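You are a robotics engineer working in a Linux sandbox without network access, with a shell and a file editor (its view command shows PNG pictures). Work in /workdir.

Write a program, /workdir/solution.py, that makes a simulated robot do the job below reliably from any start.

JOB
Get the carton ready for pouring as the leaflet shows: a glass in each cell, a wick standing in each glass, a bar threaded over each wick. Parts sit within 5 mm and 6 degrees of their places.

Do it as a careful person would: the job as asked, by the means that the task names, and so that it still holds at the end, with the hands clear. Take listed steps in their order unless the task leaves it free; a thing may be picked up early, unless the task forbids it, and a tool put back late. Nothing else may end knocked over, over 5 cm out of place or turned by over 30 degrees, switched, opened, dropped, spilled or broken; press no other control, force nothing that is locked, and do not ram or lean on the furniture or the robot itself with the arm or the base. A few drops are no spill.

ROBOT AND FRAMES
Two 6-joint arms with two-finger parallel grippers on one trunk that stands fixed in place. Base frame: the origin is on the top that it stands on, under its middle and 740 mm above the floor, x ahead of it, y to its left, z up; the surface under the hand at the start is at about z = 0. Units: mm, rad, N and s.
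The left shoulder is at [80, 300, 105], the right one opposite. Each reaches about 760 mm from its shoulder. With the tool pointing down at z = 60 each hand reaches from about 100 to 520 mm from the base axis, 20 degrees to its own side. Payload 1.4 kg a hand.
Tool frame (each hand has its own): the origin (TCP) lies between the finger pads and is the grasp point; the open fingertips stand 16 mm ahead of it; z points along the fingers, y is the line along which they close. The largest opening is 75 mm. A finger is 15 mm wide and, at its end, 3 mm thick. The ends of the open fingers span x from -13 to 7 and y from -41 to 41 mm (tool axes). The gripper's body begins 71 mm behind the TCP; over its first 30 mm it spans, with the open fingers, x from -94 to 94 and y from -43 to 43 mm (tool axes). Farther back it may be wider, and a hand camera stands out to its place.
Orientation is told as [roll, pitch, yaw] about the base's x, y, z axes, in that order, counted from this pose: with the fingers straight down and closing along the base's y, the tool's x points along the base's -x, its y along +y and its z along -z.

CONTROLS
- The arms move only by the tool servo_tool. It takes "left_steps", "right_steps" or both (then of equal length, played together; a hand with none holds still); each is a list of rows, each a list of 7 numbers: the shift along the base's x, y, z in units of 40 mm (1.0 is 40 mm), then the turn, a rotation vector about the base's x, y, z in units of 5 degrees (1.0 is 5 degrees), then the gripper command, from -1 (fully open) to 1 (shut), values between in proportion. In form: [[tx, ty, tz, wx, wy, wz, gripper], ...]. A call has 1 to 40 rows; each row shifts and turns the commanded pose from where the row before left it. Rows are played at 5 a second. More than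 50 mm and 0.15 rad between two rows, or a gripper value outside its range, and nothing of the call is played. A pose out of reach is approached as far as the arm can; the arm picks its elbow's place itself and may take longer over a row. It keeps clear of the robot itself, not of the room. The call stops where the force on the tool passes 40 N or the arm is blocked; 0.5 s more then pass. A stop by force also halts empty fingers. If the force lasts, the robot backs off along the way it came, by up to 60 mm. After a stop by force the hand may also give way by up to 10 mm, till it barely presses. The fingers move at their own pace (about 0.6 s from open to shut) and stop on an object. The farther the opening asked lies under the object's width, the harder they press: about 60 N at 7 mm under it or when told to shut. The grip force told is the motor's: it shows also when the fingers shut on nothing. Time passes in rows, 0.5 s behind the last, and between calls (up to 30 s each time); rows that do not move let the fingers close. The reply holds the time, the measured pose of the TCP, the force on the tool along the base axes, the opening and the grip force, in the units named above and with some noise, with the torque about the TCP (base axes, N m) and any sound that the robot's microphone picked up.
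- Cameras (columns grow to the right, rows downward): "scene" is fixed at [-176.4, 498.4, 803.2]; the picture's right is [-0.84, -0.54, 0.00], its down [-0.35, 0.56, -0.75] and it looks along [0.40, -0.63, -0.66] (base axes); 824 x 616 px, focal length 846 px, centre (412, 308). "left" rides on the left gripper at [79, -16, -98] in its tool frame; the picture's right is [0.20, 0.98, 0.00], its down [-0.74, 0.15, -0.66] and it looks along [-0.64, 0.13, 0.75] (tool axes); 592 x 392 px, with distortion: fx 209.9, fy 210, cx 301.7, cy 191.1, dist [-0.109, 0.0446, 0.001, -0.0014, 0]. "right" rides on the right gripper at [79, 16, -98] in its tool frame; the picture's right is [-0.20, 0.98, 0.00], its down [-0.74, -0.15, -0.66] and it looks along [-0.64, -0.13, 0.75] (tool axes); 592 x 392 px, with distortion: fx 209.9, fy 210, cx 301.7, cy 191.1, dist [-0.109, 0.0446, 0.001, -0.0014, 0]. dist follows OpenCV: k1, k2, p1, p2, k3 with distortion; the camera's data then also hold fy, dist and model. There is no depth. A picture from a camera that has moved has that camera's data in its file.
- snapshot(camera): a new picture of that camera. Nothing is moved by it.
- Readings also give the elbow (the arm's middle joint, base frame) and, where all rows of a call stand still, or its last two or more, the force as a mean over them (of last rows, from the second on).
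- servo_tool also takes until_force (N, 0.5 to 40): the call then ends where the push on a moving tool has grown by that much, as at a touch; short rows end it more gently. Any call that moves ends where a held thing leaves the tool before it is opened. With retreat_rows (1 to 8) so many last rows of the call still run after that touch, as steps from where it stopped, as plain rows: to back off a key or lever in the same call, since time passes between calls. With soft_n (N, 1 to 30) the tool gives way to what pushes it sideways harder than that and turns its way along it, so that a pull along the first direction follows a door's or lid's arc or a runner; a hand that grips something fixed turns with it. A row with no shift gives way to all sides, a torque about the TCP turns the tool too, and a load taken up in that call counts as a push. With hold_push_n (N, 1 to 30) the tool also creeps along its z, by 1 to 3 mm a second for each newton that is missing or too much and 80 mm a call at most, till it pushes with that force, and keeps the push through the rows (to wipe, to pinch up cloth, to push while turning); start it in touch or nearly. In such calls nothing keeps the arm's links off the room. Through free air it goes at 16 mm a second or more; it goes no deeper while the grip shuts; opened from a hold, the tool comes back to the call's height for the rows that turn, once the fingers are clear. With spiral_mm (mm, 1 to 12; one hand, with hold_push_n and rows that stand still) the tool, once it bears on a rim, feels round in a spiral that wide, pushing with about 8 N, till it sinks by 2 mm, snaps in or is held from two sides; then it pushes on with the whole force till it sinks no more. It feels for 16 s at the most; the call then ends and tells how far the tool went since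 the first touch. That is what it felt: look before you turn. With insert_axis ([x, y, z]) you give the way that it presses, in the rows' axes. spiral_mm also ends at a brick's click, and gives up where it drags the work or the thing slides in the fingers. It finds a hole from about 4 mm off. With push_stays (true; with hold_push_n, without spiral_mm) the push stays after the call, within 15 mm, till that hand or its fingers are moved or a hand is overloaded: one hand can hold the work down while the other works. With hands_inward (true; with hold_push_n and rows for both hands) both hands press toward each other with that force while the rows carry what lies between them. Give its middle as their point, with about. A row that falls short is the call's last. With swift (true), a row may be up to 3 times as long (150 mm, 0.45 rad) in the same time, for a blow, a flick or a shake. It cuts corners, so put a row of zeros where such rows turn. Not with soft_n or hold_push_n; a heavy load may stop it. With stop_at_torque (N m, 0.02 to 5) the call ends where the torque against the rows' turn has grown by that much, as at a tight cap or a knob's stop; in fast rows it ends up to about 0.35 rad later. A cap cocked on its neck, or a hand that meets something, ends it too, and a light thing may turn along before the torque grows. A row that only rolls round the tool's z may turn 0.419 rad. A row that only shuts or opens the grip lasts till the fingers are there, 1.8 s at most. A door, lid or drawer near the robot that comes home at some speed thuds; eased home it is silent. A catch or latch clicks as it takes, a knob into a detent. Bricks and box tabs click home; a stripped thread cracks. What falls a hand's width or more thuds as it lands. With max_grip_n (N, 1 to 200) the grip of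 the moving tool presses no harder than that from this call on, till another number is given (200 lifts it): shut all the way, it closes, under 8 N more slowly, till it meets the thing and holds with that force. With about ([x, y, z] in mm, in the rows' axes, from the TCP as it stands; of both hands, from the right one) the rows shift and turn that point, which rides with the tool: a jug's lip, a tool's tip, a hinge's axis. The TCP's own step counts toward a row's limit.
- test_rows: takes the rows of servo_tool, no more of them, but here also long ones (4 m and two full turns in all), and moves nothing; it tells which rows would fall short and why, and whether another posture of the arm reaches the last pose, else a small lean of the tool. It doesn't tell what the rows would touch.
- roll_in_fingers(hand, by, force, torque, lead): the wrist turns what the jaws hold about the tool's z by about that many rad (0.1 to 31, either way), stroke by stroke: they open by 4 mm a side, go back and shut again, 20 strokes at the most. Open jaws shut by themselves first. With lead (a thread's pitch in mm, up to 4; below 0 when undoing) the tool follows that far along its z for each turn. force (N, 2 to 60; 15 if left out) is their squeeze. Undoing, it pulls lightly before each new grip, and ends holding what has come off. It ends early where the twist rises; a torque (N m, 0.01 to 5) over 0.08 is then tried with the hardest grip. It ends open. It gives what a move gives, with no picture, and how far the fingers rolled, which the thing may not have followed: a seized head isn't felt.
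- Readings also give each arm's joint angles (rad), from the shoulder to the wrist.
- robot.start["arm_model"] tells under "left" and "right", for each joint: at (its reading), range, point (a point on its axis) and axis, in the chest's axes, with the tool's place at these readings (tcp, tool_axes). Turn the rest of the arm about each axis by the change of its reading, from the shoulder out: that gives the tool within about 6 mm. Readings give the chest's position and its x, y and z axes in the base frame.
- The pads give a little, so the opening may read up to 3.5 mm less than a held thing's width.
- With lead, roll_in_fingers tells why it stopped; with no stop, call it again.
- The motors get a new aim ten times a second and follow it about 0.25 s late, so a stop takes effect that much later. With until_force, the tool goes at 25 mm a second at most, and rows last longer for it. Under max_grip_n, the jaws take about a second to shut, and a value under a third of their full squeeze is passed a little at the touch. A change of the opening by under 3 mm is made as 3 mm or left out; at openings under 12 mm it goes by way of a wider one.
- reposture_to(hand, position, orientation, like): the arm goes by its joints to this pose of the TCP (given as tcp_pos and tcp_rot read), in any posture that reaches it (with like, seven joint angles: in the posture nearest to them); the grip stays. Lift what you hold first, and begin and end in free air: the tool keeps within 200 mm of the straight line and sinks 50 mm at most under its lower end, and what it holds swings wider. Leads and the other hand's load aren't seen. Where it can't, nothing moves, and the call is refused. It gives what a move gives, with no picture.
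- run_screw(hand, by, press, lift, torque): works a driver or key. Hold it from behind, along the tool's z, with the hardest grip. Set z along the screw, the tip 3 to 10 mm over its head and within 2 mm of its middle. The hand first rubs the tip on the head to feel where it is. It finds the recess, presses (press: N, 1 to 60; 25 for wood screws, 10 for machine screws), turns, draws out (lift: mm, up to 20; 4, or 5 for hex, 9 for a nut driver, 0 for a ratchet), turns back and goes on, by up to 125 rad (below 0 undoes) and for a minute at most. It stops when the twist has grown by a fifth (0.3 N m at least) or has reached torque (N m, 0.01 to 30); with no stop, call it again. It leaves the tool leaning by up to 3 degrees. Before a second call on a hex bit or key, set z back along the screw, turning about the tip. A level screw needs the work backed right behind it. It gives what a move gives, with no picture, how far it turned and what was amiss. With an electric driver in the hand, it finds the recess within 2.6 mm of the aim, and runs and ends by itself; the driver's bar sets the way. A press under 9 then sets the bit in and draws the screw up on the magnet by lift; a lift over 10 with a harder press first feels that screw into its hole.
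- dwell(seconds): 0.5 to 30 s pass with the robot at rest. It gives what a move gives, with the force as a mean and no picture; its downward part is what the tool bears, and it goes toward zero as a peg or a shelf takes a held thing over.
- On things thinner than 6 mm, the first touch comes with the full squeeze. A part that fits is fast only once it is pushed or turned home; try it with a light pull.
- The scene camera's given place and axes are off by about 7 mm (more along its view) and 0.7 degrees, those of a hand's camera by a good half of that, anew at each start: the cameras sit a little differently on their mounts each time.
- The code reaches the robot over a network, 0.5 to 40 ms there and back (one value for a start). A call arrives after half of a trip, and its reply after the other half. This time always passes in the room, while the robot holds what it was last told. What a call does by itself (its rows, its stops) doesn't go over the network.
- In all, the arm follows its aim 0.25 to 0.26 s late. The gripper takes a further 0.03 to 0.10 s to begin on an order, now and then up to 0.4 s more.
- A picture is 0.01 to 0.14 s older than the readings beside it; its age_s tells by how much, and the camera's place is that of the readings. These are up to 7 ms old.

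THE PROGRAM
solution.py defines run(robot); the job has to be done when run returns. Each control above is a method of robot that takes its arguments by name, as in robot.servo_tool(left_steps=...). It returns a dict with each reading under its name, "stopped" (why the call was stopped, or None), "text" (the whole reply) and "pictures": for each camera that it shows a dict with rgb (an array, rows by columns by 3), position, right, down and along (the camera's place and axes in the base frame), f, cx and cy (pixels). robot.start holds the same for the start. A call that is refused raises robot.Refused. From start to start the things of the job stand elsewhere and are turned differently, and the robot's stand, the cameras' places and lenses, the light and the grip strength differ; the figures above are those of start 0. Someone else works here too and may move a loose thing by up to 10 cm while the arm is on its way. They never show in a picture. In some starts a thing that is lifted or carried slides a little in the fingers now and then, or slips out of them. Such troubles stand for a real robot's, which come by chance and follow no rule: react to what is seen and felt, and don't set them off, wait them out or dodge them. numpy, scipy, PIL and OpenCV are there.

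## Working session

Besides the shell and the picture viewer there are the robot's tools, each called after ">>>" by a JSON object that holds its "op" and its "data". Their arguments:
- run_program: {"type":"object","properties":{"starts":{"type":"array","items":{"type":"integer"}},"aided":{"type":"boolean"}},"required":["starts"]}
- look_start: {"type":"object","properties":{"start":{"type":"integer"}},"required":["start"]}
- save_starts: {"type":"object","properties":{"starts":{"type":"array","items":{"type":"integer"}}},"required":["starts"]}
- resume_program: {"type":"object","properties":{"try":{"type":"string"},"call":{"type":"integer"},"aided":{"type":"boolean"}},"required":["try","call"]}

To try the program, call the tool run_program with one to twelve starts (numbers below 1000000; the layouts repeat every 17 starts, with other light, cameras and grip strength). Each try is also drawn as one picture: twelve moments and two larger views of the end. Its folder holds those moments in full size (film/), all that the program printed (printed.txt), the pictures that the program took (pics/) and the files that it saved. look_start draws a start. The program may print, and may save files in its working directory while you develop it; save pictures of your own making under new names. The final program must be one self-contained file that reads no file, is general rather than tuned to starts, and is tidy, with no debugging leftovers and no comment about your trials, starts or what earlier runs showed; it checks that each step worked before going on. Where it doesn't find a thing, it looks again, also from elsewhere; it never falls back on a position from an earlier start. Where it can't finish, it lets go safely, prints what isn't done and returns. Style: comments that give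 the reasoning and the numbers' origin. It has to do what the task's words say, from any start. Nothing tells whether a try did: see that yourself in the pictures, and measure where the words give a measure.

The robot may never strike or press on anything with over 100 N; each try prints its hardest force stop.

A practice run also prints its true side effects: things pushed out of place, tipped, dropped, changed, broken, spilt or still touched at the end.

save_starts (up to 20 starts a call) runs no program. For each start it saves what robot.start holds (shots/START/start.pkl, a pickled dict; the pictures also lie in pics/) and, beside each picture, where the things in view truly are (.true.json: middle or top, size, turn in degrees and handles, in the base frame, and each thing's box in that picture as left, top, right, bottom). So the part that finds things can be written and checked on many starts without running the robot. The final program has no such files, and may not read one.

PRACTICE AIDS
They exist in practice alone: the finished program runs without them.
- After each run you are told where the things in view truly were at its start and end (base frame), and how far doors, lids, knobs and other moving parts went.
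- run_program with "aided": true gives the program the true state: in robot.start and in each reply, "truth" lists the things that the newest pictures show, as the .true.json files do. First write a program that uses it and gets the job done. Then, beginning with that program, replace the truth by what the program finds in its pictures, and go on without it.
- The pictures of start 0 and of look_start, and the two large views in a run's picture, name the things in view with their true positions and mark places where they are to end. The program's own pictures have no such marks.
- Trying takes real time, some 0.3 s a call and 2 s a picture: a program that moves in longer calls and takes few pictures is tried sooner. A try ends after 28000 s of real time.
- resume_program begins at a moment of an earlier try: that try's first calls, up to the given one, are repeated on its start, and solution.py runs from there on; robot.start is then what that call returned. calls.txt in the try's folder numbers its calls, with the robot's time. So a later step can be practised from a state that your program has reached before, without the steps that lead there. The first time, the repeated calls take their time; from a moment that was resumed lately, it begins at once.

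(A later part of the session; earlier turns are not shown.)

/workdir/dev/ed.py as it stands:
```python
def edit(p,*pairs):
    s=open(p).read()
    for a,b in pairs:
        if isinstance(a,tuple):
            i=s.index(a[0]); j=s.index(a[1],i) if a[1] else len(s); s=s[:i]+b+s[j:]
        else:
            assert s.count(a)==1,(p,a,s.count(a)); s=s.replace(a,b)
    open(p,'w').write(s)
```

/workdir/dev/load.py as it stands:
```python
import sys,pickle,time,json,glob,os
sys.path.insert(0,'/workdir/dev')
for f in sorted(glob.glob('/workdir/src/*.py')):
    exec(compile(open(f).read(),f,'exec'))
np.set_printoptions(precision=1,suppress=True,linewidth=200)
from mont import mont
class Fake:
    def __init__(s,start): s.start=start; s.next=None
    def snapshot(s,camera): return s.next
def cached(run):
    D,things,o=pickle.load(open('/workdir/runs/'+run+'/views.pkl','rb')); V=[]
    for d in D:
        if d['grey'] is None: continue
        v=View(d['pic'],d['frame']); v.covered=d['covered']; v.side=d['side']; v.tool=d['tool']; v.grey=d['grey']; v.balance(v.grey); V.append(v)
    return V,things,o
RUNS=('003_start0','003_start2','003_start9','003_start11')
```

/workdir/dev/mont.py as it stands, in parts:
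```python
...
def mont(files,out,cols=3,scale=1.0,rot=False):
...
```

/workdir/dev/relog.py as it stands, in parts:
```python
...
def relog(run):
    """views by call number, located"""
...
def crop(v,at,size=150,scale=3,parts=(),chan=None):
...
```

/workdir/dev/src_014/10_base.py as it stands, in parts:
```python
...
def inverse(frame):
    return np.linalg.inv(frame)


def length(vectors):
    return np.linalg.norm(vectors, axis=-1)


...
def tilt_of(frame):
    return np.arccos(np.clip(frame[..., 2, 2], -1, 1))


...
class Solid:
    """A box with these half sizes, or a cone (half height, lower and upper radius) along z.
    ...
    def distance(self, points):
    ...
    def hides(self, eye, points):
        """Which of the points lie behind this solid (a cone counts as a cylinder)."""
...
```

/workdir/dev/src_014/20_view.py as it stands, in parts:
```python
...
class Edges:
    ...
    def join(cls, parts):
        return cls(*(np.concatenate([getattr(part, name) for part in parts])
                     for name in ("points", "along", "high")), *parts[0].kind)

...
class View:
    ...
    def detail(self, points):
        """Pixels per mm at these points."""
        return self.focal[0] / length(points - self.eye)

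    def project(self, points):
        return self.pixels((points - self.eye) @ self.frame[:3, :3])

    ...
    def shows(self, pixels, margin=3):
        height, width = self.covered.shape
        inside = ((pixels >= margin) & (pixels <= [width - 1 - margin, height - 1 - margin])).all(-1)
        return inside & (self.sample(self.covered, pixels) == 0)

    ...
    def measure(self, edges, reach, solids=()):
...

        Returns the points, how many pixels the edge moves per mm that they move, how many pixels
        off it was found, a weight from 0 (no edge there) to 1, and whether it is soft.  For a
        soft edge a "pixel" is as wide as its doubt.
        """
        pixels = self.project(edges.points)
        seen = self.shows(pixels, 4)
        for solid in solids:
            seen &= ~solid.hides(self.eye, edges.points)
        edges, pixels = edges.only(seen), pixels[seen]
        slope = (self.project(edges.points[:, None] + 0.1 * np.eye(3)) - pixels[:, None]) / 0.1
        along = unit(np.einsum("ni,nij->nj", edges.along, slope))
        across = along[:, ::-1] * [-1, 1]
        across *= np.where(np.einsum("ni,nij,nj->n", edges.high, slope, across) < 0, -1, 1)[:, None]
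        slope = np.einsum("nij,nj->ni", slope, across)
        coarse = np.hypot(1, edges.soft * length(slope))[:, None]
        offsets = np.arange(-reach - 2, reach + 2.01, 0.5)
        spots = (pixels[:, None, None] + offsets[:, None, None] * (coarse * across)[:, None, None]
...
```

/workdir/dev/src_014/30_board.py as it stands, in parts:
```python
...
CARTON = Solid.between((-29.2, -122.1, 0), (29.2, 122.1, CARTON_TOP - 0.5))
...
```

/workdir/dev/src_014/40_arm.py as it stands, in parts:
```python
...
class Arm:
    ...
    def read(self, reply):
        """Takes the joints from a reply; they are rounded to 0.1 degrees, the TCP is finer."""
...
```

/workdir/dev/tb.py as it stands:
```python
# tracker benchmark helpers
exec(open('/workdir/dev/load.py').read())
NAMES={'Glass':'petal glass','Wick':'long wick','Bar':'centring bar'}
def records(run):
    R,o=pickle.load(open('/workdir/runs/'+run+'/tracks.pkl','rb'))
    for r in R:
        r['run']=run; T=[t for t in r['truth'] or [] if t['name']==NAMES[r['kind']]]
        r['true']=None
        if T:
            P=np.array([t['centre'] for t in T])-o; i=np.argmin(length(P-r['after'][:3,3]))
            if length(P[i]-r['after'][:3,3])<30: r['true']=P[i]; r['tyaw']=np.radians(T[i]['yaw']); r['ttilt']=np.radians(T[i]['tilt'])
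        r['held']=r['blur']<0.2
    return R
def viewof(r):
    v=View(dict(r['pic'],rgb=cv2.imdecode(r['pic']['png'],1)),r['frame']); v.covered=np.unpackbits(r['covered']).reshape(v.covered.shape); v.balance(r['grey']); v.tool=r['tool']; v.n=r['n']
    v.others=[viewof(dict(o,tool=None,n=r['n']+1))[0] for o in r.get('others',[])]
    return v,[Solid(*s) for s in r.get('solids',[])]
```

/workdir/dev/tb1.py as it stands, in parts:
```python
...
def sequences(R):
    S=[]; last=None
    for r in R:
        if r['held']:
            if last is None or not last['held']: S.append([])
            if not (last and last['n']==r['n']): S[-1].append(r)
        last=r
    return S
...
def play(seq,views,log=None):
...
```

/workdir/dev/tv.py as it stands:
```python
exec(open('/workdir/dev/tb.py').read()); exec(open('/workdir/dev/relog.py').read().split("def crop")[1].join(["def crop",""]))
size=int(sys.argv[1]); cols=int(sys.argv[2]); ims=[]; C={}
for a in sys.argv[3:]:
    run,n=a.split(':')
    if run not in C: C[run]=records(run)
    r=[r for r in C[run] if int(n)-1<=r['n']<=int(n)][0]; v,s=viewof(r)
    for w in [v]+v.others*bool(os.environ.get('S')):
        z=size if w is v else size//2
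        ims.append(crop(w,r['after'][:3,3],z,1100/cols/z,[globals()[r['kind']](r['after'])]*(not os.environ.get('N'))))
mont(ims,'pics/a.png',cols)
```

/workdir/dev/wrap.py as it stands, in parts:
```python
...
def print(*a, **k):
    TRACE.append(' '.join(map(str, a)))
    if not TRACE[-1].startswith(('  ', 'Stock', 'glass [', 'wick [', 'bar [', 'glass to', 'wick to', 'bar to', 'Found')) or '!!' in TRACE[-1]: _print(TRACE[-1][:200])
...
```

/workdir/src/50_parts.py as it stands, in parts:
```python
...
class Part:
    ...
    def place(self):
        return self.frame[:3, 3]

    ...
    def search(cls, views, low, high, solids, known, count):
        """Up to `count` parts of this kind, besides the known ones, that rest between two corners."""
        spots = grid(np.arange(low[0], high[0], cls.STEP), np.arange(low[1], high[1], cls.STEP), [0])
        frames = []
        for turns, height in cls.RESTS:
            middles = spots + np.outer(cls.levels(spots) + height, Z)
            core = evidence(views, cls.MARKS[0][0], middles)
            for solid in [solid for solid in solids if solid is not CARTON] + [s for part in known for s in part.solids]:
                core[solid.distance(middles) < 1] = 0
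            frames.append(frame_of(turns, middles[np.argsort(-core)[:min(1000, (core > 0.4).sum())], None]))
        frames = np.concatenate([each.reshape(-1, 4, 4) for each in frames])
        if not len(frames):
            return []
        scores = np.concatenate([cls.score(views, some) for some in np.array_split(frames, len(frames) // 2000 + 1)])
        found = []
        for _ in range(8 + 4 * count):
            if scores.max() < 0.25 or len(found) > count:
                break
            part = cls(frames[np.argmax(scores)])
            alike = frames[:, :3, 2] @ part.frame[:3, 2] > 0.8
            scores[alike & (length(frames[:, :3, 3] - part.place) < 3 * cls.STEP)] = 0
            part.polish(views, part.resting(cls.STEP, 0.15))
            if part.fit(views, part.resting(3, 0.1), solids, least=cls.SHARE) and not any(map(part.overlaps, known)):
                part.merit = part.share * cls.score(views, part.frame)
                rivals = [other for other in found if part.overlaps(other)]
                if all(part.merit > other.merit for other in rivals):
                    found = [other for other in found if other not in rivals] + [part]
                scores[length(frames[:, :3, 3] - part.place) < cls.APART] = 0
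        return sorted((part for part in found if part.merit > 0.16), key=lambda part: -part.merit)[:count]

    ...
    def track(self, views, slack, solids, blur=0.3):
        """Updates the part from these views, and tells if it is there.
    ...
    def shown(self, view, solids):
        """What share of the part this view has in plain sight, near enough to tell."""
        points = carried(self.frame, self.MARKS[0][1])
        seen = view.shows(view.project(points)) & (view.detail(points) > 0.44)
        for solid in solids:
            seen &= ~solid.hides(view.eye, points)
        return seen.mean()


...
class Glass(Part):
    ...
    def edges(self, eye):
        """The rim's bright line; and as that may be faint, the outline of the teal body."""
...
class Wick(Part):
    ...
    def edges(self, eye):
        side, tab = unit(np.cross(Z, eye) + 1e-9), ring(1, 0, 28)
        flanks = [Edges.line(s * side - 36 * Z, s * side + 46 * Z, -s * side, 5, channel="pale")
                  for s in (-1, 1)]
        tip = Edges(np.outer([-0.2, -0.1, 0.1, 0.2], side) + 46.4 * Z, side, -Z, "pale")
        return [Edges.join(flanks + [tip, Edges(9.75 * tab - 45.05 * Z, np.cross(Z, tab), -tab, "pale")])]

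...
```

```bash
cd /workdir; export OMP_NUM_THREADS=1; grep -n "glass\|Trouble" runs/014_start14/trace.txt | cut -c1-190 | sed -n 38,75p; python3 dev/tv.py 170 4 014_start14:170 014_start14:172 014_start14:177 014_start14:181 014_start14:187 014_start14:196 014_start16:144 014_start3:302
```

```text
52:    #127 glass ok 0.97 (0.73 0.73) at [ -5.6 -32.6  86.4] moved [0. 0. 0.] tilt 10 yaw 134 err [ 0.4  0.4 -0.6] true tilt 10 yaw -134
54:    #132 glass ok 0.97 (0.85 0.00) at [  0.  -30.7  48.5] moved [-0.1 -0.1 -0. ] tilt 1 yaw 135 err [ 0.   0.3 -0.5] true tilt 1 yaw -134
55:    #135 glass ok 0.97 (0.86 0.00) at [ -0.5 -30.7  45.6] moved [-0.  -0.1 -0. ] tilt 0 yaw 135 err [-0.5  0.3 -0.4] true tilt 0 yaw -134
56:    #138 glass ok 0.96 (0.81 0.00) at [ -0.5 -30.5  46. ] moved [ 0.   0.3 -0. ] tilt 0 yaw 135 err [-0.5  0.5 -0. ] true tilt 0 yaw -134
57:glass [ 24.4 446.8  21.7] left 4.8 fault inf
58:    #141 glass ok 0.69 (0.50 0.52) at [ 24.4 446.7  21.6] moved [-0.  -0.1 -0. ] tilt 84 yaw 76 err [ 0.4 -1.3  0.6] true tilt 84 yaw -6
60:    #143 glass ok 0.70 (0.52 0.55) at [ 24.3 446.6  21.6] moved [-0.1 -0.  -0. ] tilt 84 yaw 76 err [ 0.3 -1.4  0.6] true tilt 84 yaw -6
62:    #151 glass ok 0.67 (0.52 0.52) at [ 24.2 446.6  21.6] moved [-0.1 -0.  -0. ] tilt 84 yaw 72 err [ 0.2 -1.4  0.6] true tilt 84 yaw -6
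63:    #156 glass ok 0.74 (0.52 0.55) at [ 20.9 447.   40. ] moved [-1.2 -0.2  0. ] tilt 84 yaw 39 err [-0.1 -1.   0. ] true tilt 85 yaw -9
64:glass to [-105.  210.   43.] cost 2.9
65:    #159 glass ok 0.57 (0.41 0.45) at [-107.3  217.5   63.6] moved [ 0.9  0.6 -0.3] tilt 3 yaw -64 err [-0.3  1.5 -0.4] true tilt 2 yaw -154
66:    #161 glass ok 0.59 (0.41 0.46) at [-107.3  217.5   63.6] moved [ 0.9  0.6 -0.3] tilt 3 yaw -64 err [-0.3  1.5 -0.4] true tilt 2 yaw -154
68:    #166 glass ok 0.57 (0.39 0.45) at [-106.8  211.6   59.5] moved [ 0.6  0.4 -0.2] tilt 3 yaw -65 err [-0.8  0.6 -0.5] true tilt 2 yaw -155
69:    #168 glass ok 0.59 (0.39 0.45) at [-106.8  211.5   59.4] moved [ 0.6  0.4 -0.3] tilt 3 yaw -65 err [-0.8  0.5 -0.6] true tilt 2 yaw -155
71:    #175 glass ok 0.43 (0.35 0.41) at [-105.5  209.3   46.9] moved [0.3 0.2 0.2] tilt 1 yaw -65 err [-1.5  0.3 -0.1] true tilt 1 yaw -156
73:    #178 glass ok 0.53 (0.38 0.45) at [-103.4  210.3   46.7] moved [0.9 0.4 0.6] tilt 2 yaw -65 err [-0.4  1.3  0.7] true tilt 1 yaw -156
74:    #181 glass MOVED 0.56 (0.27 0.43) at [-106.3  215.7   45.2] moved [-1.7  5.2  2.2] tilt 3 yaw -64 err [-3.3  5.7  1.2] true tilt 1 yaw -156
75:    #183 glass ok 0.53 (0.44 0.45) at [-106.5  216.    45.2] moved [-0.2  0.3  0. ] tilt 3 yaw -64 err [-3.5  6.   1.2] true tilt 1 yaw -156
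77:    #187 glass MOVED 0.53 (0.23 0.41) at [-106.3  214.3   48.3] moved [-1.6  4.3  2.2] tilt 5 yaw -62 err [-4.3  9.3  4.3] true tilt 3 yaw -157
79:    #196 glass MOVED 0.53 (0.16 0.38) at [-103.8  211.3   53.3] moved [-2.1  6.5  3.3] tilt 5 yaw -64 err [-4.8 13.3  7.3] true tilt 12 yaw -159
81:    #205 glass MOVED 0.56 (0.21 0.41) at [-101.8  204.9   55.4] moved [-2.   6.5  2.6] tilt 9 yaw -65 err [-4.8 13.9  8.4] true tilt 25 yaw -161
82:    #208 glass MOVED 0.56 (0.36 0.47) at [-95.5 191.   48.6] moved [ 1.6 -1.3 -1.6] tilt 15 yaw -68 err [-1.5  7.   2.6] true tilt 38 yaw -161
83:    #210 glass ok 0.53 (0.43 0.46) at [-95.5 190.9  48.6] moved [ 0.  -0.1 -0. ] tilt 15 yaw -67 err [-1.5  6.9  2.6] true tilt 38 yaw -161
85:    #218 glass MOVED 0.62 (0.33 0.53) at [-105.2  213.6   45.5] moved [-0.8  3.1  1. ] tilt 12 yaw -66 err [-1.2  7.6  3.5] true tilt 57 yaw -158
87:    #227 glass MOVED 0.69 (0.33 0.55) at [-108.6  213.    46.6] moved [-1.5 -0.5  1.1] tilt 3 yaw -62 err [-2.6  5.   3.6] true tilt 73 yaw -158
89:    #235 glass ok 0.63 (0.57 0.60) at [-104.9  207.5   44.8] moved [-0.3 -0.3 -0. ] tilt 1 yaw -64 err [-2.9  4.5  3.8] true tilt 74 yaw -161
90:    #238 glass ok 0.63 (0.57 0.59) at [-104.9  208.4   42.9] moved [-0.1 -0.1  0. ] tilt 1 yaw -65 err [-1.9  5.4  3.9] true tilt 75 yaw -161
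91:    #241 glass MOVED 0.44 (0.11 0.31) at [-103.9  206.7   43.1] moved [ 1.  -1.7  0.1] tilt 5 yaw -33 err [-0.9  7.7  9.1] true tilt 84 yaw -161
92:glass [-103.9  206.7   43.1] right 3.1 fault inf
93:    #245 glass LOST 0.06 (0.04 0.09) at [-103.9  206.7   43.1] moved [0. 0. 0.] tilt 5 yaw -33 err [-0.9  7.7  9.1] true tilt 84 yaw -161
94:Trouble: the glass is not where it should be
95:Found [('glass', [-102.4, 199.5, 34.6], 1.46, 0.45)]
96:glass [-102.4  199.5   34.6] right 3.9 fault inf
97:    #258 glass ok 0.83 (0.65 0.68) at [-102.6  199.5   34.6] moved [-0.2 -0.1  0. ] tilt 84 yaw -68 err [0.4 0.5 0.6] true tilt 84 yaw -161
99:    #260 glass ok 0.90 (0.64 0.65) at [-102.7  199.4   34.6] moved [-0.1 -0.   0. ] tilt 84 yaw -68 err [0.3 0.4 0.6] true tilt 84 yaw -161
101:    #262 glass ok 0.66 (0.45 0.49) at [-102.8  199.4   34.6] moved [-0.1 -0.  -0. ] tilt 84 yaw -68 err [0.2 0.4 0.6] true tilt 84 yaw -161
102:    #267 glass ok 0.70 (0.54 0.54) at [-103.9  197.7   55.4] moved [-0.   0.1  0. ] tilt 87 yaw -23 err [0.1 0.7 0.4] true tilt 87 yaw -162
103:glass to [-70. 210.  43.] cost 1.5Traceback (most recent call last):
  File "/workdir/dev/tv.py", line 6, in <module>
    r=[r for r in C[run] if int(n)-1<=r['n']<=int(n)][0]; v,s=viewof(r)
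      ~~~~~~~~~~~~~~~~~~~~~~~~~~~~~~~~~~~~~~~~~~~~~~~^^^
IndexError: list index out of range
```

```bash
cd /workdir; export OMP_NUM_THREADS=1; cat > dev/s3.py <<'E'
# shows 'before' (green) and present tracker's result (red)
__name__='x'; exec(open('/workdir/dev/tb1.py').read()); exec(open('/workdir/dev/relog.py').read().split("def crop")[1].join(["def crop",""]))
run=sys.argv[1]; ns=list(map(int,sys.argv[2:])); ims=[]
for seq in sequences(records(run)):
    if not any(r['n'] in ns for r in seq): continue
    views=[viewof(r) for r in seq]; out=play(seq,views)
    for r,(v,s),x in zip(seq,views,out):
        print(x[1:5],x[5],'%.0f'%np.degrees(x[6]),'%.2f %.2f'%x[7])
        if r['n'] in ns:
            K=globals()[r['kind']]; a=K(r['tool']@inverse(seq[0]['tool'])@seq[0]['before'])
            ims+=[crop(v,a.place,130,2.8,[a]),crop(v,a.place,130,2.8,[K(x[-1])]),crop(v,a.place,130,2.8,[a],chan=(.3+v.channels['teal']*2).astype(np.float32))]
mont(ims,'pics/a.png',3)
E
python3 dev/s3.py 014_start14 158 177 180
```

```text
('14', 155, True, False) [ 0.7 -0.8 -0. ] -0 0.68 0.73
('14', 158, True, False) [-0.4  1.4 -0.3] 1 0.71 0.77
('14', 160, True, False) [-0.5  1.3 -0.2] 1 0.72 0.78
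('14', 165, True, False) [-0.8  0.6 -0.5] 1 0.71 0.76
('14', 167, True, False) [-0.9  0.5 -0.5] 1 0.69 0.75
('14', 174, True, False) [-1.   0.5 -0.2] 1 0.57 0.59
('14', 177, True, False) [-0.6  1.2  0.5] 1 0.60 0.63
('14', 180, True, True) [-1.9  3.8  1.3] 2 0.34 0.62
('14', 182, True, False) [-1.9  4.   1.3] 2 0.59 0.61
('14', 186, True, True) [-2.6  6.1  4.8] 1 0.34 0.53
('14', 195, True, True) [-0.5  3.2  0.3] -2 0.29 0.53
('14', 204, True, True) [-0.   2.5  1.4] -7 0.28 0.55
('14', 207, True, True) [ 1.8 -0.2  2. ] -15 0.36 0.58
('14', 209, True, True) [0.3 0.  0.3] -0 0.61 0.78
('14', 217, True, True) [ 0.8 -0.5 -0.1] -2 0.58 0.73
('14', 226, True, True) [ 1.  -2.6 -0.9] 1 0.61 0.87
('14', 234, True, False) [ 0.5 -2.6 -0.7] 2 0.86 0.00
('14', 237, True, False) [ 1.3 -1.9 -0.6] 2 0.90 0.00
```

View /workdir/pics/a.png

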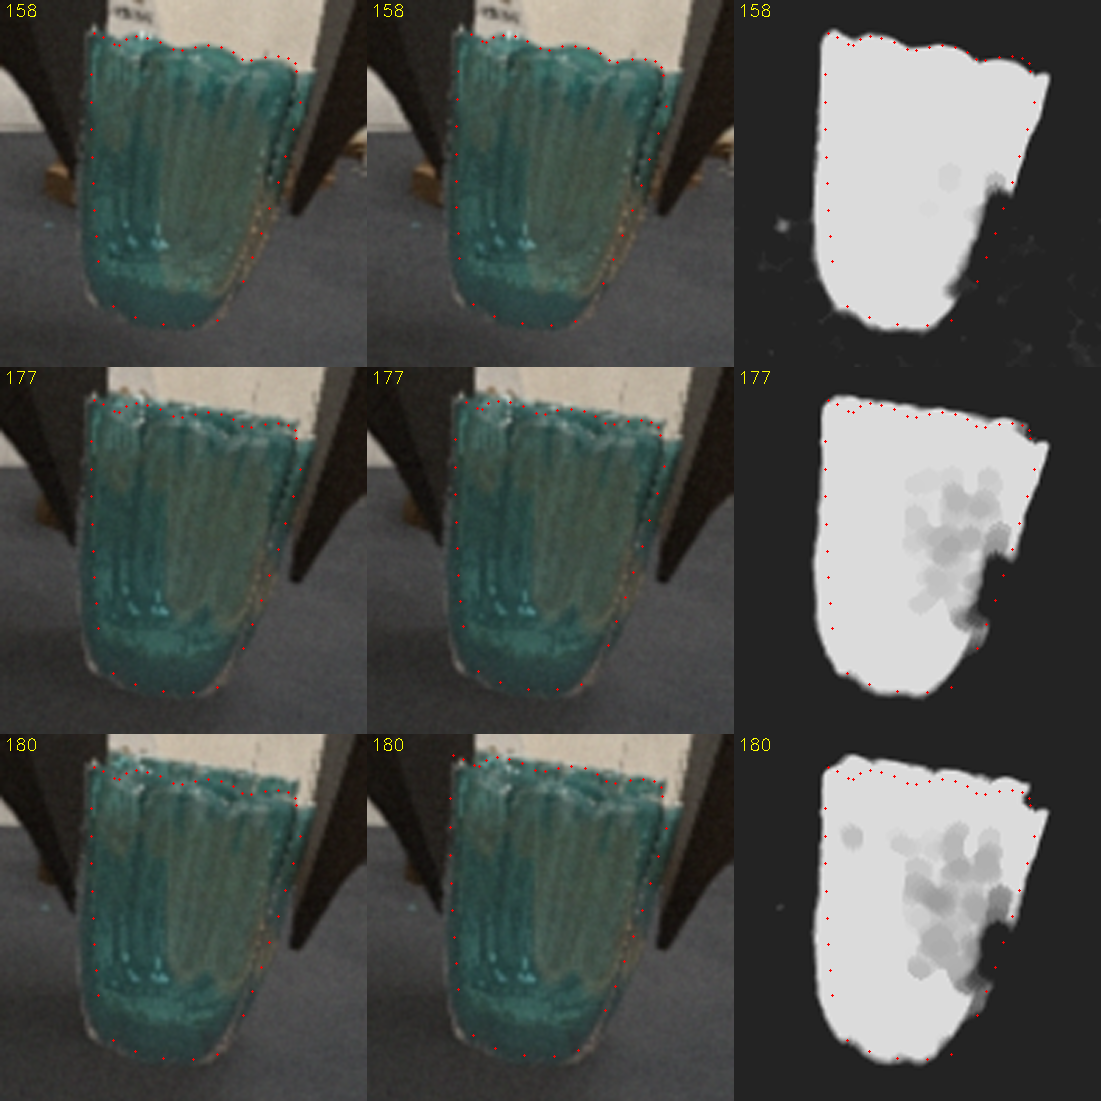

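```bash
cd /workdir; export OMP_NUM_THREADS=1; cat > /tmp/e.py <<'E'
exec(open('dev/ed.py').read())
edit('src/20_view.py',('''            seen &= ~solid.hides(self.eye, edges.points)
''','''            # Teal does not stand out against another glass, so that spoils an edge from behind, too.
            depth = 6 if edges.channel == "teal" and solid.cone else 1
            seen &= ~solid.hides(self.eye, self.eye + depth * (edges.points - self.eye))
'''))
E
python3 /tmp/e.py; python3 dev/tb1.py Glass 014_start3,014_start11,014_start13,014_start14,014_start16,014_start12 | cut -c1-150;  python3 dev/tb4.py Glass 014_start11,014_start13,014_start14,014_start16,014_start12 | cut -c1-150
```

```text
== pass 156 ms
Glass 249 lost 0 moved 17 mean [ 0.1 -0.1 -0.2] rms [0.7 1.2 0.9] tilt 2.9 bad 31
   ('3', 147, True, True) [-1.2  2.8 -0.3] -1 0.38 0.88
   ('3', 156, True, True) [-1.8  1.9 -0.4] -2 0.38 0.93
   ('3', 165, True, False) [-1.4  1.5 -0.3] -1 0.89 0.00
   ('3', 168, True, True) [ 0.7 -1.1  0.2] -4 0.39 0.88
   ('3', 179, True, True) [ 0.5 -0.6 -0.3] -5 0.73 0.87
   ('3', 188, True, True) [ 1.9 -1.3 -2.5] -6 0.67 0.88
   ('3', 196, True, False) [ 1.7 -1.3 -1.4] -5 0.87 0.00
   ('3', 199, True, True) [ 2.5 -2.3 -2.6] -9 0.59 0.85
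   ('3', 201, True, False) [ 2.3 -2.1 -2.4] -8 0.84 0.00
   ('3', 210, True, True) [ 0.9 -6.  -4.8] -13 0.48 0.71
   ('3', 219, True, False) [ 2.2 -7.1 -3.8] -14 0.65 0.71
   ('3', 228, True, True) [ 2.1 -8.4 -5.9] -10 0.58 0.70
   ('3', 231, True, False) [ 2.2 -8.7 -5.9] -9 0.71 0.72
   ('3', 301, True, False) [-1.5  1.4  0.8] -0 0.52 0.56
   ('3', 317, True, True) [ 1.5 -1.5 -0.5] -1 0.35 0.54
   ('3', 324, True, False) [ 1.8 -1.6 -0.4] -1 0.45 0.45
   ('3', 327, True, False) [ 1.4 -1.9  0.2] -1 0.43 0.44
   ('13', 85, True, False) [ 2.  -0.4 -0.1] -0 0.83 0.00
   ('14', 45, True, True) [0.2 0.2 0.1] -0 0.69 0.79
   ('14', 174, True, True) [-1.6  1.8  0.6] 0 0.59 0.74
   ('14', 180, True, False) [-1.4  2.4  0.3] 1 0.66 0.70
   ('14', 182, True, False) [-1.4  2.3  0.3] 1 0.66 0.69
   ('14', 186, True, False) [-1.   1.8  0.9] 0 0.71 0.75
   ('14', 195, True, True) [-0.9  2.7  0.4] -6 0.55 0.73
   ('14', 204, True, True) [-0.3  2.4  1.2] -9 0.36 0.76
   ('14', 207, True, True) [ 0.9 -1.8  0.8] -18 0.54 0.67
   ('14', 217, True, True) [ 2.1 -0.5  1.4] -21 0.48 0.75
   ('14', 226, True, True) [ 0.8 -1.6 -1.1] -5 0.52 0.77
   ('14', 234, True, False) [ 0.4 -1.9 -0.9] -3 0.80 0.00
   ('14', 237, True, False) [ 1.2 -1.3 -1. ] -3 0.84 0.00
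   ('16', 95, True, False) [ 2.2 -0.1  0.4] -0 0.71 0.72
   ('16', 143, True, False) [2.5 2.6 1. ] -0 0.33 0.43
   ('16', 153, True, False) [ 0.6  0.4 -1.9] 1 0.80 0.00
   ('16', 155, True, False) [ 0.6  0.4 -1.8] 1 0.79 0.00
   ('16', 187, True, True) [-0.2 -1.1  0.4] -1 0.65 0.75
== pass
Glass 206 lost 0 foot err pct50/80/95 [1.4 2.8 6. ] >2 72 >4 20 ang95 3.1
    ('11', 61) True 3.4 1.1 [ 1.6  0.  -2.4] [0.4 1.  0.3]
    ('11', 48) True 2.2 0.9 [ 7.4  0.  -5. ] [-0.3  2.2  0.7]
    ('11', 94) True 2.1 0.9 [-1.1  0.   0.2] [ 0.2  4.3 -1.3]
    ('11', 94) True 2.7 1.1 [ 0.7  0.  -2.1] [ 0.2  5.9 -1.9]
    ('11', 89) True 3.3 1.3 [  3.7   0.  -10.1] [-0.1 -2.3 -1.6]
    ('11', 84) True 4.4 1.8 [ 1.2  0.  -2.9] [0.7 2.6 0.8]
    ('11', 120) True 2.6 1.0 [-0.7  0.   3.8] [ 0.  -2.4 -0.8]
    ('11', 132) True 2.2 0.7 [-8.6  0.   2.8] [ 1.9 -7.6 -1.4]
    ('11', 122) True 2.2 1.0 [-3.3  0.   0. ] [-0.9 -0.2  1.7]
    ('11', 128) True 2.6 2.3 [-0.2  0.  -0.2] [ 0.4 -4.  -0.3]
    ('13', 121) True 7.2 7.4 [ 0.3  0.  -0.8] [ 0.2 -7.8  2.1]
    ('13', 118) True 6.5 2.2 [-2.1  0.  -6.9] [ 0.5 -1.4  0.4]
    ('13', 118) True 7.8 8.6 [-1.2  0.  -0.3] [ 0.2 -8.1  0.8]
    ('13', 130) True 2.7 2.4 [-3.   0.   2.8] [-1.3  9.   0. ]
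    ('13', 123) True 2.4 2.4 [-2.2  0.   1.5] [-1.9 -7.5 -0.8]
    ('13', 173) True 3.2 2.2 [4.  0.  0.1] [0.4 6.5 0.7]
    ('13', 220) True 2.6 0.7 [-1.9  0.   4. ] [-0.   2.4  1. ]
    ('13', 223) True 2.3 0.6 [1.5 0.  3.9] [-0.3  6.4 -1.2]
    ('13', 223) True 2.5 0.4 [ 2.   0.  -2.2] [ 0.5 -1.1 -0.8]
    ('13', 207) True 2.5 0.9 [ 4.7  0.  -6.1] [-0.9  6.1  1.2]
    ('13', 207) True 2.7 0.9 [-2.3  0.   2.4] [ 0.1  2.2 -0. ]
    ('13', 209) True 3.8 0.2 [ 2.   0.  -3.4] [ 0.5 -0.6 -0.1]
    ('14', 50) True 2.9 1.1 [1.3 0.  5.3] [-0.8  9.6  0.9]
    ('14', 50) True 2.7 1.0 [-4.2  0.  -1.5] [-0.9 -1.2  1. ]
    ('14', 45) True 7.2 3.2 [-2.5  0.   4.1] [ 0.1 -4.7  0.1]
    ('14', 45) True 3.4 1.1 [-0.7  0.   2.8] [ 0.2 -1.6  1.2]
    ('14', 53) True 3.1 1.1 [ 0.2  0.  -5. ] [-0.9 -1.5 -0.8]
    ('14', 53) True 3.1 1.2 [3.8 0.  6.2] [ 0.7  8.1 -0.5]
    ('14', 90) True 3.6 1.3 [ 3.2  0.  -1.3] [ 0.  -6.6 -0.9]
    ('14', 92) True 4.9 1.7 [6.2 0.  0.4] [ 1.2  4.3 -0.5]
    ('14', 92) True 4.8 1.7 [0.9 0.  0.1] [-0.2  7.6  0.2]
    ('14', 87) True 6.0 2.1 [ 1.5  0.  -4. ] [-0.  -0.8  0.3]
    ('14', 87) True 5.6 2.0 [2.2 0.  0.7] [ 0.2 -4.1 -0.8]
    ('14', 85) True 2.2 0.3 [-0.8  0.   2.3] [0.8 0.6 2.9]
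    ('14', 85) True 5.5 1.9 [-0.3  0.   4.5] [ 1.   5.4 -0.9]
    ('14', 82) True 4.8 2.2 [-1.3  0.   2.5] [-1.6 -3.6  0. ]
    ('14', 118) True 6.2 2.1 [ 3.9  0.  -4. ] [0.5 0.8 0.3]
    ('14', 114) True 3.2 1.4 [-2.7  0.   0.3] [ 1.1  8.7 -2.3]
    ('14', 114) True 3.6 1.6 [-4.5  0.  -2.6] [-0.4  8.5  0.3]
    ('14', 167) True 5.7 4.4 [-0.6  0.   8. ] [ 0.1 -2.7  0.5]
    ('14', 167) True 3.6 3.1 [6.6 0.  3.1] [ 0.7  2.6 -2.3]
    ('14', 177) True 2.6 6.4 [-1.2  0.   4.3] [-0.2  6.3  1. ]
    ('14', 155) True 6.0 3.8 [ -3.2   0.  -12.3] [-0.8 -2.3 -3.5]
    ('14', 155) True 4.2 3.0 [-1.2  0.  -1.5] [-1.1 -5.3 -0.5]
    ('14', 266) True 3.0 3.2 [-1.8  0.   9.8] [-1.1 -9.7 -1.6]
    ('14', 266) True 2.6 2.8 [0.4 0.  4. ] [-0.2 -4.2  0.8]
    ('14', 271) True 2.8 3.2 [0.5 0.  1.8] [ 0.5 -4.8  1.3]
    ('14', 319) True 7.0 3.4 [ 2.3  0.  -4.2] [0.4 4.  1.7]
    ('14', 305) True 2.0 0.9 [0.9 0.  6.4] [-0.6 -4.4  1. ]
    ('14', 305) True 13.9 3.7 [-9.6  0.  -4.8] [ 0.8 -3.6  1.1]
    ('16', 125) True 2.2 0.9 [-1.4  0.   4.7] [-0.6 -7.6 -0.7]
    ('16', 125) True 7.4 2.1 [-3.4  0.   4.4] [ 0.7  2.4 -0. ]
    ('16', 98) True 2.3 0.7 [-3.9  0.   2.6] [-1.3 -4.4 -0.7]
    ('16', 100) True 2.2 1.0 [4.2 0.  1.4] [-0.5  8.1  0.2]
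    ('16', 100) True 3.5 1.5 [-5.1  0.   0.6] [ 0.1  7.9 -0.5]
    ('16', 201) True 2.2 0.9 [-2.4  0.  -5.3] [-1.4  9.2 -0.2]
    ('16', 231) True 3.0 1.2 [ 1.9  0.  -7.2] [ 0.2 -5.8 -0.3]
    ('16', 231) True 2.6 1.0 [ 0.3  0.  -5.6] [ 1.  -9.4  0.9]
    ('16', 226) True 2.1 0.9 [2.1 0.  5.9] [ 0.9 -3.3  0. ]
    ('16', 226) True 3.9 1.5 [-7.6  0.  -2.2] [0.5 8.3 1.4]
    ('12', 118) True 2.3 1.3 [-1.5  0.   4.6] [-1.   2.   2.1]
    ('12', 101) True 5.8 3.2 [-2.8  0.   2.6] [-0.5 -3.5 -1.4]
    ('12', 101) True 2.1 1.1 [ 0.1  0.  -3.9] [-0.2 -4.2 -1.3]
    ('12', 144) True 3.1 1.3 [-4.7  0.  -7.5] [-0.  -0.8  0.4]
    ('12', 196) True 2.8 0.8 [ -0.4   0.  -13.1] [ 0.2 -8.8  0.7]
    ('12', 171) True 8.4 2.9 [-4.3  0.   4.3] [-0.7 -3.8 -1.1]
    ('12', 171) True 2.8 0.9 [-3.   0.   0.7] [ 0.6 -0.4 -0.6]
    ('12', 174) True 3.6 1.1 [3.1 0.  0.9] [0.4 4.6 1.1]
    ('12', 174) True 2.0 0.7 [-5.5  0.   0.9] [1.  4.8 0.6]
    ('12', 176) True 3.4 1.0 [ 3.1  0.  -2.7] [-0.4 -2.5  0. ]
    ('12', 176) True 3.7 1.1 [-0.4  0.  -6.3] [ 0.1  8.8 -0.9]
    ('12', 216) True 3.4 1.0 [ 4.5  0.  -3.9] [-0.1  5.6  2.4]
```

```bash
cd /workdir; export OMP_NUM_THREADS=1; cat > dev/sk.py <<'E'
# replays the searches: sk.py kinds runs [variants]
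exec(open('/workdir/dev/tb.py').read())
def seeks(run):
    S=pickle.load(open('/workdir/runs/'+run+'/seeks.pkl','rb')); o=pickle.load(open('/workdir/runs/'+run+'/tracks.pkl','rb'))[1]
    for s in S: s['o']=o
    return S
def sviews(s): return [viewof(v)[0] for v in s['views']]
def truths(s,kind):
    T={}
    for t in s['truth']:
        if t['name']==NAMES[kind]: T[tuple(t['centre'])]=t
    return [(np.array(c)-s['o'],t['tilt']) for c,t in T.items()]
if __name__=='__main__':
  for run in sys.argv[2].split(','):
    for s in seeks(run):
      known=[globals()[k](f) for k,f in s['known']]; V=None
      for kind in sys.argv[1].split(','):
        K=globals()[kind]; missing=4-sum(isinstance(p,K) for p in known)
        if not missing: continue
        V=V or sviews(s)
        for var in sys.argv[3:] or ['pass']:
            exec(var); t=time.time(); found=K.search(V,s['low'],s['high'],[CARTON,Solid(*s['leaflet'])],known,missing+1); T=truths(s,kind)
            print(run[4:],s['n'],kind,var,'missing',missing,'%.0fs'%(time.time()-t),' | '.join('%s t%.0f m%.2f s%.2f e%.1f'%(p.place.round(0),np.degrees(tilt_of(p.frame)),p.merit,p.share,min([length(c-p.place) for c,_ in T]+[99])) for p in found))
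E
python3 dev/sk.py Glass 014_start3,014_start11,014_start13,014_start14,014_start16,014_start12 | cut -c1-260
```

```text
start3 34 Glass pass missing 4 2s [-99. 131.  43.] t0 m0.86 s0.97 e0.3 | [ -1. 210.  43.] t0 m0.84 s0.94 e0.2 | [131. 343.  43.] t0 m0.53 s0.77 e0.6 | [-106.  431.   22.] t84 m0.30 s0.52 e1.0
start3 245 Glass pass missing 1 1s [-114.  160.   35.] t84 m0.41 s0.65 e1.4
start3 279 Glass pass missing 1 2s [-115.  161.   35.] t84 m0.39 s0.56 e0.8
start3 365 Glass pass missing 1 1s [-115.  160.   35.] t84 m0.49 s0.67 e0.7
start11 34 Glass pass missing 4 2s [-126.  126.   43.] t0 m0.72 s0.86 e0.3 | [  80. -108.   43.] t0 m0.63 s0.73 e0.3 | [-155.  265.   43.] t0 m0.53 s0.78 e0.2 | [219. 261.  21.] t85 m0.23 s0.46 e1.9
start11 174 Glass pass missing 1 1s [218. 259.  21.] t84 m0.24 s0.45 e2.6
start11 208 Glass pass missing 1 1s 
start11 242 Glass pass missing 1 1s 
start11 276 Glass pass missing 1 1s [218. 259.  21.] t84 m0.23 s0.46 e2.3
start13 34 Glass pass missing 4 2s [-116.   41.   43.] t0 m0.87 s0.97 e0.2 | [ 84. 300.  43.] t0 m0.71 s0.90 e0.4 | [101. 136.  43.] t0 m0.47 s0.68 e0.7 | [-212.  126.   22.] t82 m0.42 s0.68 e1.7
start14 34 Glass pass missing 4 2s [-117.  106.   43.] t0 m0.87 s0.93 e0.1 | [-114.  255.   43.] t0 m0.81 s0.92 e0.2 | [ 84. 193.  43.] t0 m0.62 s0.76 e0.2 | [ 25. 447.  22.] t84 m0.39 s0.58 e1.6
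start14 256 Glass pass missing 1 1s [-102.  199.   35.] t84 m0.63 s0.74 e0.8 | [69. 57. 34.] t84 m0.33 s0.58 e74.3
start16 34 Glass pass missing 4 2s [-81. 160.  43.] t0 m0.91 s0.97 e0.2 | [  8. 349.  43.] t0 m0.67 s0.83 e0.2 | [106. -48.  43.] t0 m0.53 s0.77 e0.3 | [-231.  139.   21.] t84 m0.38 s0.54 e1.7
start16 48 Glass pass missing 1 1s [-230.  136.   21.] t84 m0.39 s0.56 e2.9
start12 34 Glass pass missing 4 2s [-99.  28.  43.] t0 m0.81 s0.92 e0.4 | [-139.  307.   43.] t0 m0.65 s0.82 e0.3 | [ 79. -44.  43.] t0 m0.55 s0.73 e0.2 | [138. 304.  43.] t0 m0.53 s0.74 e0.1
start12 47 Glass pass missing 1 1s [-96. -58.  43.] t0 m0.89 s0.98 e0.8
```

```bash
cd /workdir; export OMP_NUM_THREADS=1; cat > dev/s4.py <<'E'
__name__='x'; exec(open('/workdir/dev/sk.py').read()); exec(open('/workdir/dev/relog.py').read().split("def crop")[1].join(["def crop",""]))
run,n=sys.argv[1],int(sys.argv[2]); at=np.array(eval(sys.argv[3]),float); kind=sys.argv[4]
s=[s for s in seeks(run) if s['n']==n][0]; V=sviews(s); K=globals()[kind]; known=[globals()[k](f) for k,f in s['known']]
found=[p for p in K.search(V,s['low'],s['high'],[CARTON,Solid(*s['leaflet'])],known,5) if length(p.place-at)<30]
V=sorted([v for v in V if v.shows(v.project(at))],key=lambda v:length(v.eye-at))[:6]; ims=[]
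for v in V:
    z=int(110*v.detail(at)); print(v.n,length(v.eye-at).round())
    ims+=[crop(v,at,z,270/z,found),crop(v,at,z,270/z,[],chan=v.channels[sys.argv[5]])]
mont(ims,'pics/a.png',4)
E
python3 dev/s4.py 014_start11 34 219,261,21 Glass glass; cp pics/a.png pics/b.png;  python3 dev/s4.py 014_start14 256 69,57,34 Glass glass
```

```text
7 337.0
3 371.0
17 377.0
9 380.0
30 405.0
15 457.0
254 399.0
```

View /workdir/pics/b.png

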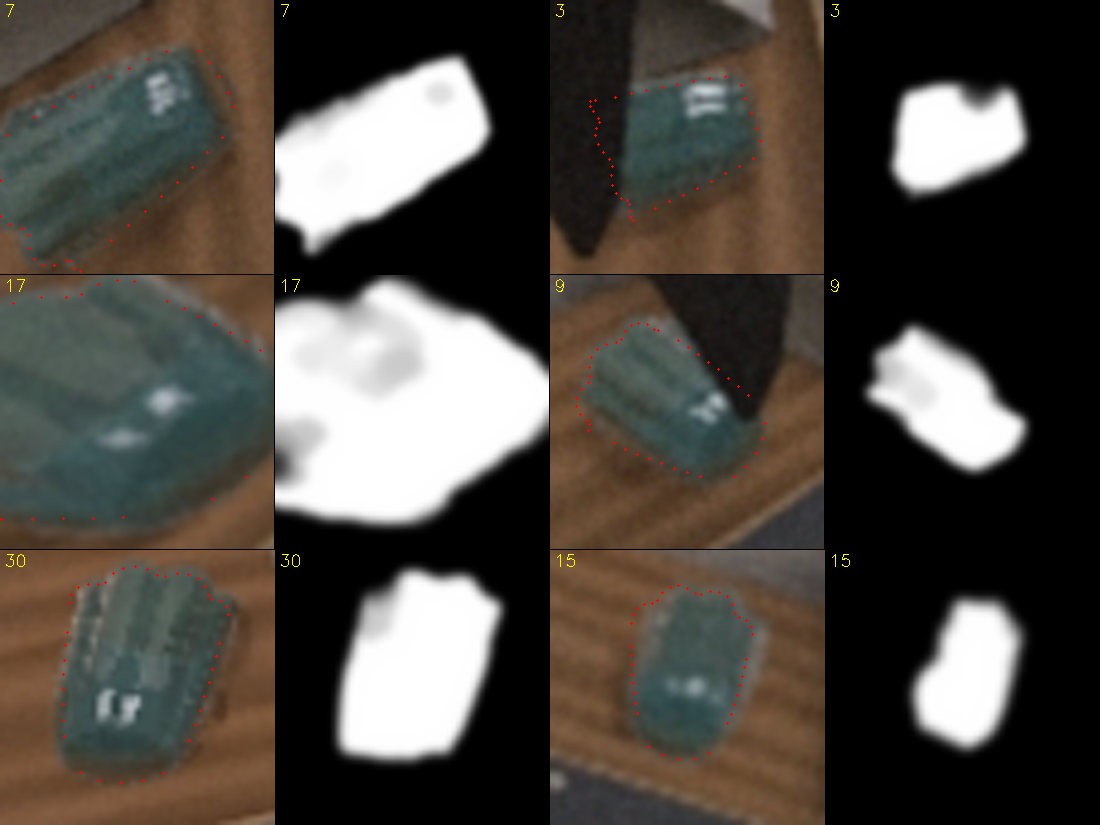

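View /workdir/pics/a.png

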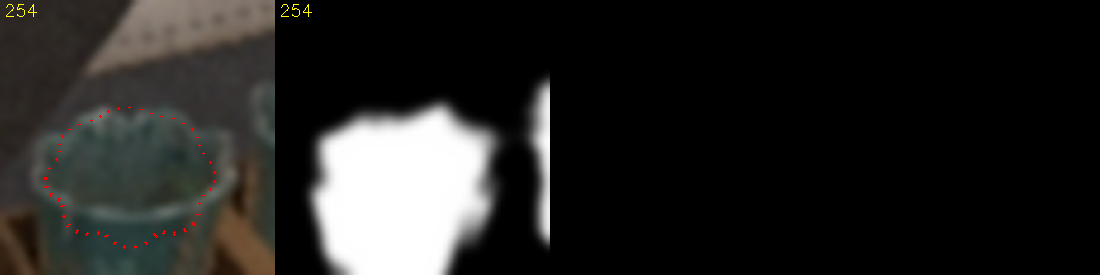

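```bash
cd /workdir; export OMP_NUM_THREADS=1; cat > /tmp/e.py <<'E'
exec(open('dev/ed.py').read())
edit('src/50_parts.py',('''        frames = []
        for turns, height in cls.RESTS:''','''        frames, solids = [], solids + [solid for part in known for solid in part.solids]
        for turns, height in cls.RESTS:'''),
('''            for solid in [solid for solid in solids if solid is not CARTON] + [s for part in known for s in part.solids]:
                core[solid.distance(middles) < 1] = 0
''','''            for solid in solids:
                core[(solid.distance(middles) < 1) & (solid is not CARTON)] = 0
'''))
E
python3 /tmp/e.py
cat > dev/tb5.py <<'E'
# resting tracks through the present tracker
exec(open('/workdir/dev/tb.py').read())
kinds=sys.argv[1].split(','); variants=sys.argv[3:] or ['pass']; O={v:[] for v in variants}
DEF={k:v for k,v in globals().items() if k.isupper() and k!='O'}
for run in sys.argv[2].split(','):
    for r in records(run):
        if r['held'] or r['kind'] not in kinds: continue
        v,s=viewof(r)
        for var in variants:
            globals().update(DEF); exec(var); p=globals()[r['kind']](r['before']); p.spread=r['spread']; ok=p.track([v],r['slack'],s)
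            O[var].append((r['kind'],run[9:],r['n'],ok,p.moved,p.place-r['true'] if r['true'] is not None else np.full(3,np.nan),round(p.share,2),np.round(p.merits,2).tolist(),p.upright))
for var in variants:
    print('==',var)
    for k in kinds:
        for up in (True,False):
            o=[x for x in O[var] if x[0]==k and x[-1]==up]
            if not o: continue
            E=np.array([x[5] for x in o if x[3]]); print(k,up,len(o),'lost',sum(not x[3] for x in o),'moved',sum(x[4] for x in o),'rms',np.sqrt(np.nanmean(E**2,0)),'share',np.percentile([x[6] for x in o if x[3]],[0,10,50]).round(2).tolist())
            if len(variants)==1:
                for x in o:
                    if x[4] or not x[3] or not length(x[5])<1.9: print('   ',*x[1:8])
E
python3 dev/tb5.py Glass 014_start3,014_start11,014_start13,014_start14,014_start16,014_start12 & python3 dev/sk.py Glass 014_start11,014_start14 Glass.SHARE=.3 | cut -c1-260; wait
```

```text
== pass
Glass True 92 lost 4 moved 1 rms [0.3 0.3 0.1] share [0.72, 0.87, 0.98]
    3 235 False False [ 9.3 23.5  9. ] 0.06 [0.05, 0.11]
    14 241 False True [-1.9  9.4  9. ] 0.24 [0.11, 0.21]
    14 245 False False [-0.9  7.7  9.1] 0.06 [0.04, 0.09]
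    12 36 False False [nan nan nan] 0.0 [0.0, 0.03]
Glass False 27 lost 1 moved 4 rms [1.2 1.  0.6] share [0.5, 0.56, 0.73]
    3 116 True True [-1.2  0.5  0.6] 0.59 [0.52, 0.68]
    13 81 True True [ 2.4 -0.6  0.5] 0.92 [0.61, 0.77]
    13 106 True True [ 0.7 -1.4  0.5] 0.79 [0.42, 0.53]
    16 37 False False [1.5 0.1 0.6] 0.34 [0.36, 0.43]
    16 84 True False [ 1.7 -0.6  0.6] 0.75 [0.59, 0.62]
    16 91 True False [ 1.8 -0.5  0.5] 0.83 [0.61, 0.63]
    16 139 True True [3.2 2.1 0.8] 0.72 [0.28, 0.51]
start11 34 Glass Glass.SHARE=.3 missing 4 2s [-126.  126.   43.] t0 m0.72 s0.86 e0.3 | [  80. -108.   43.] t0 m0.63 s0.73 e0.3 | [-155.  265.   43.] t0 m0.53 s0.78 e0.2 | [219. 262.  21.] t84 m0.22 s0.45 e2.3
start11 174 Glass Glass.SHARE=.3 missing 1 2s [218. 259.  21.] t84 m0.24 s0.45 e2.6
start11 208 Glass Glass.SHARE=.3 missing 1 2s [218. 261.  21.] t84 m0.22 s0.44 e2.6
start11 242 Glass Glass.SHARE=.3 missing 1 2s [219. 258.  21.] t84 m0.19 s0.40 e2.2
start11 276 Glass Glass.SHARE=.3 missing 1 1s [218. 259.  21.] t84 m0.23 s0.46 e2.3
start14 34 Glass Glass.SHARE=.3 missing 4 2s [-117.  106.   43.] t0 m0.87 s0.93 e0.1 | [-114.  255.   43.] t0 m0.81 s0.92 e0.2 | [ 84. 193.  43.] t0 m0.62 s0.76 e0.2 | [ 25. 447.  22.] t84 m0.39 s0.58 e1.6
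start14 256 Glass Glass.SHARE=.3 missing 1 1s [-102.  199.   35.] t84 m0.63 s0.74 e0.8
```

```bash
cd /workdir; export OMP_NUM_THREADS=1; python3 - <<'E'
import pickle
L=pickle.load(open('runs/014_start12/log.pkl','rb'))
n,k,r=L[40]; print(n,[x for x in r]); print(r['text'][:1200])
E
grep -h "!!" runs/*/trace.txt runs/*/printed.txt | cut -c1-200 | sort | uniq | head
```

```text
servo_tool ['stopped', 'text', 'clock', 'left_tcp_pos', 'left_tcp_rot', 'left_contact_force', 'left_wrist_torque', 'left_finger_gap', 'left_grip_force', 'left_joint angles', 'left_elbow', 'right_tcp_pos', 'right_tcp_rot', 'right_contact_force', 'right_wrist_torque', 'right_finger_gap', 'right_grip_force', 'right_joint angles', 'right_elbow', "right joints allow a turn about the tool's z of", 'chest position', 'chest axes', 'truth', 'pictures']
clock: 88.2
left_tcp_pos: [272.7, 380.5, 208.1]
left_tcp_rot: [0.009, -0.522, 0.36]
left_contact_force: [-0.6, 0.7, 0.2]
left_wrist_torque: [-0.02, -0.02, 0.02]
left_finger_gap: 74.9
left_grip_force: 0.1
left_joint angles: [-0.354, -0.424, 0.0, 1.859, 1.185, 1.581, 0.005]
left_elbow: [-23.0, 268.8, 346.0]
right_tcp_pos: [305.7, -88.0, 161.0]
right_tcp_rot: [-0.276, 0.032, 2.512]
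right_contact_force: [-0.1, -0.8, -0.7]
right_wrist_torque: [-0.01, -0.01, 0.0]
right_finger_gap: 74.9
right_grip_force: 0.1
right_joint angles: [0.85, -0.075, 0.0, 1.798, 1.141, 1.578, -1.665]
right_elbow: [60.0, -300.0, 368.0]
right joints allow a turn about the tool's z of: [4.014, -0.349]
chest position: [0.0, 0.1, 105.0]
chest axes: [[1.0, 0.0, 0.0], [0.0, 1.0, 0.0], [0.0, 0.0, 1.0]]
```

```bash
cd /workdir; cat > solution.py <<'E'
import numpy as np
np.set_printoptions(precision=1, suppress=True)
def run(robot):
    aim = np.array(robot.start['right_tcp_pos'], float)
    def go(d, n, **k):
        nonlocal aim
        r = robot.servo_tool(right_steps=[[*(np.array(d) / 40 / n), 0, 0, 0, -1]] * n, **k); aim = aim + d
        return r
    def probe(name):
        o = []
        for d in ([30, 0, 30], [-30, 0, -30], [0, 30, 0], [0, -30, 0], [-30, 0, -30], [30, 0, 30], [0, -30, 0], [0, 30, 0]):
            r = go(d, 5); o.append(np.r_[np.array(r['right_tcp_pos']) - aim, 1000 * np.array(r['right_tcp_rot'])])
        print(name, np.mean(o, 0))
    go([0, 0, -30], 5); probe('before')
    for k in ({}, {'until_force': 3}):
        r = go([0, 0, -160], 32, **k); print(r['stopped'], r['right_tcp_pos'], r['right_tcp_rot'], r['right_contact_force']); print(r['text'][:300])
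        aim = np.array(r['right_tcp_pos'], float)
        r = go([0, 0, 0], 3); print(r['stopped'], r['right_tcp_pos'], r['right_contact_force'])
        r = go([0, 0, 90 - aim[2]], 10); probe('after')
E
```

```text
(no output)
```

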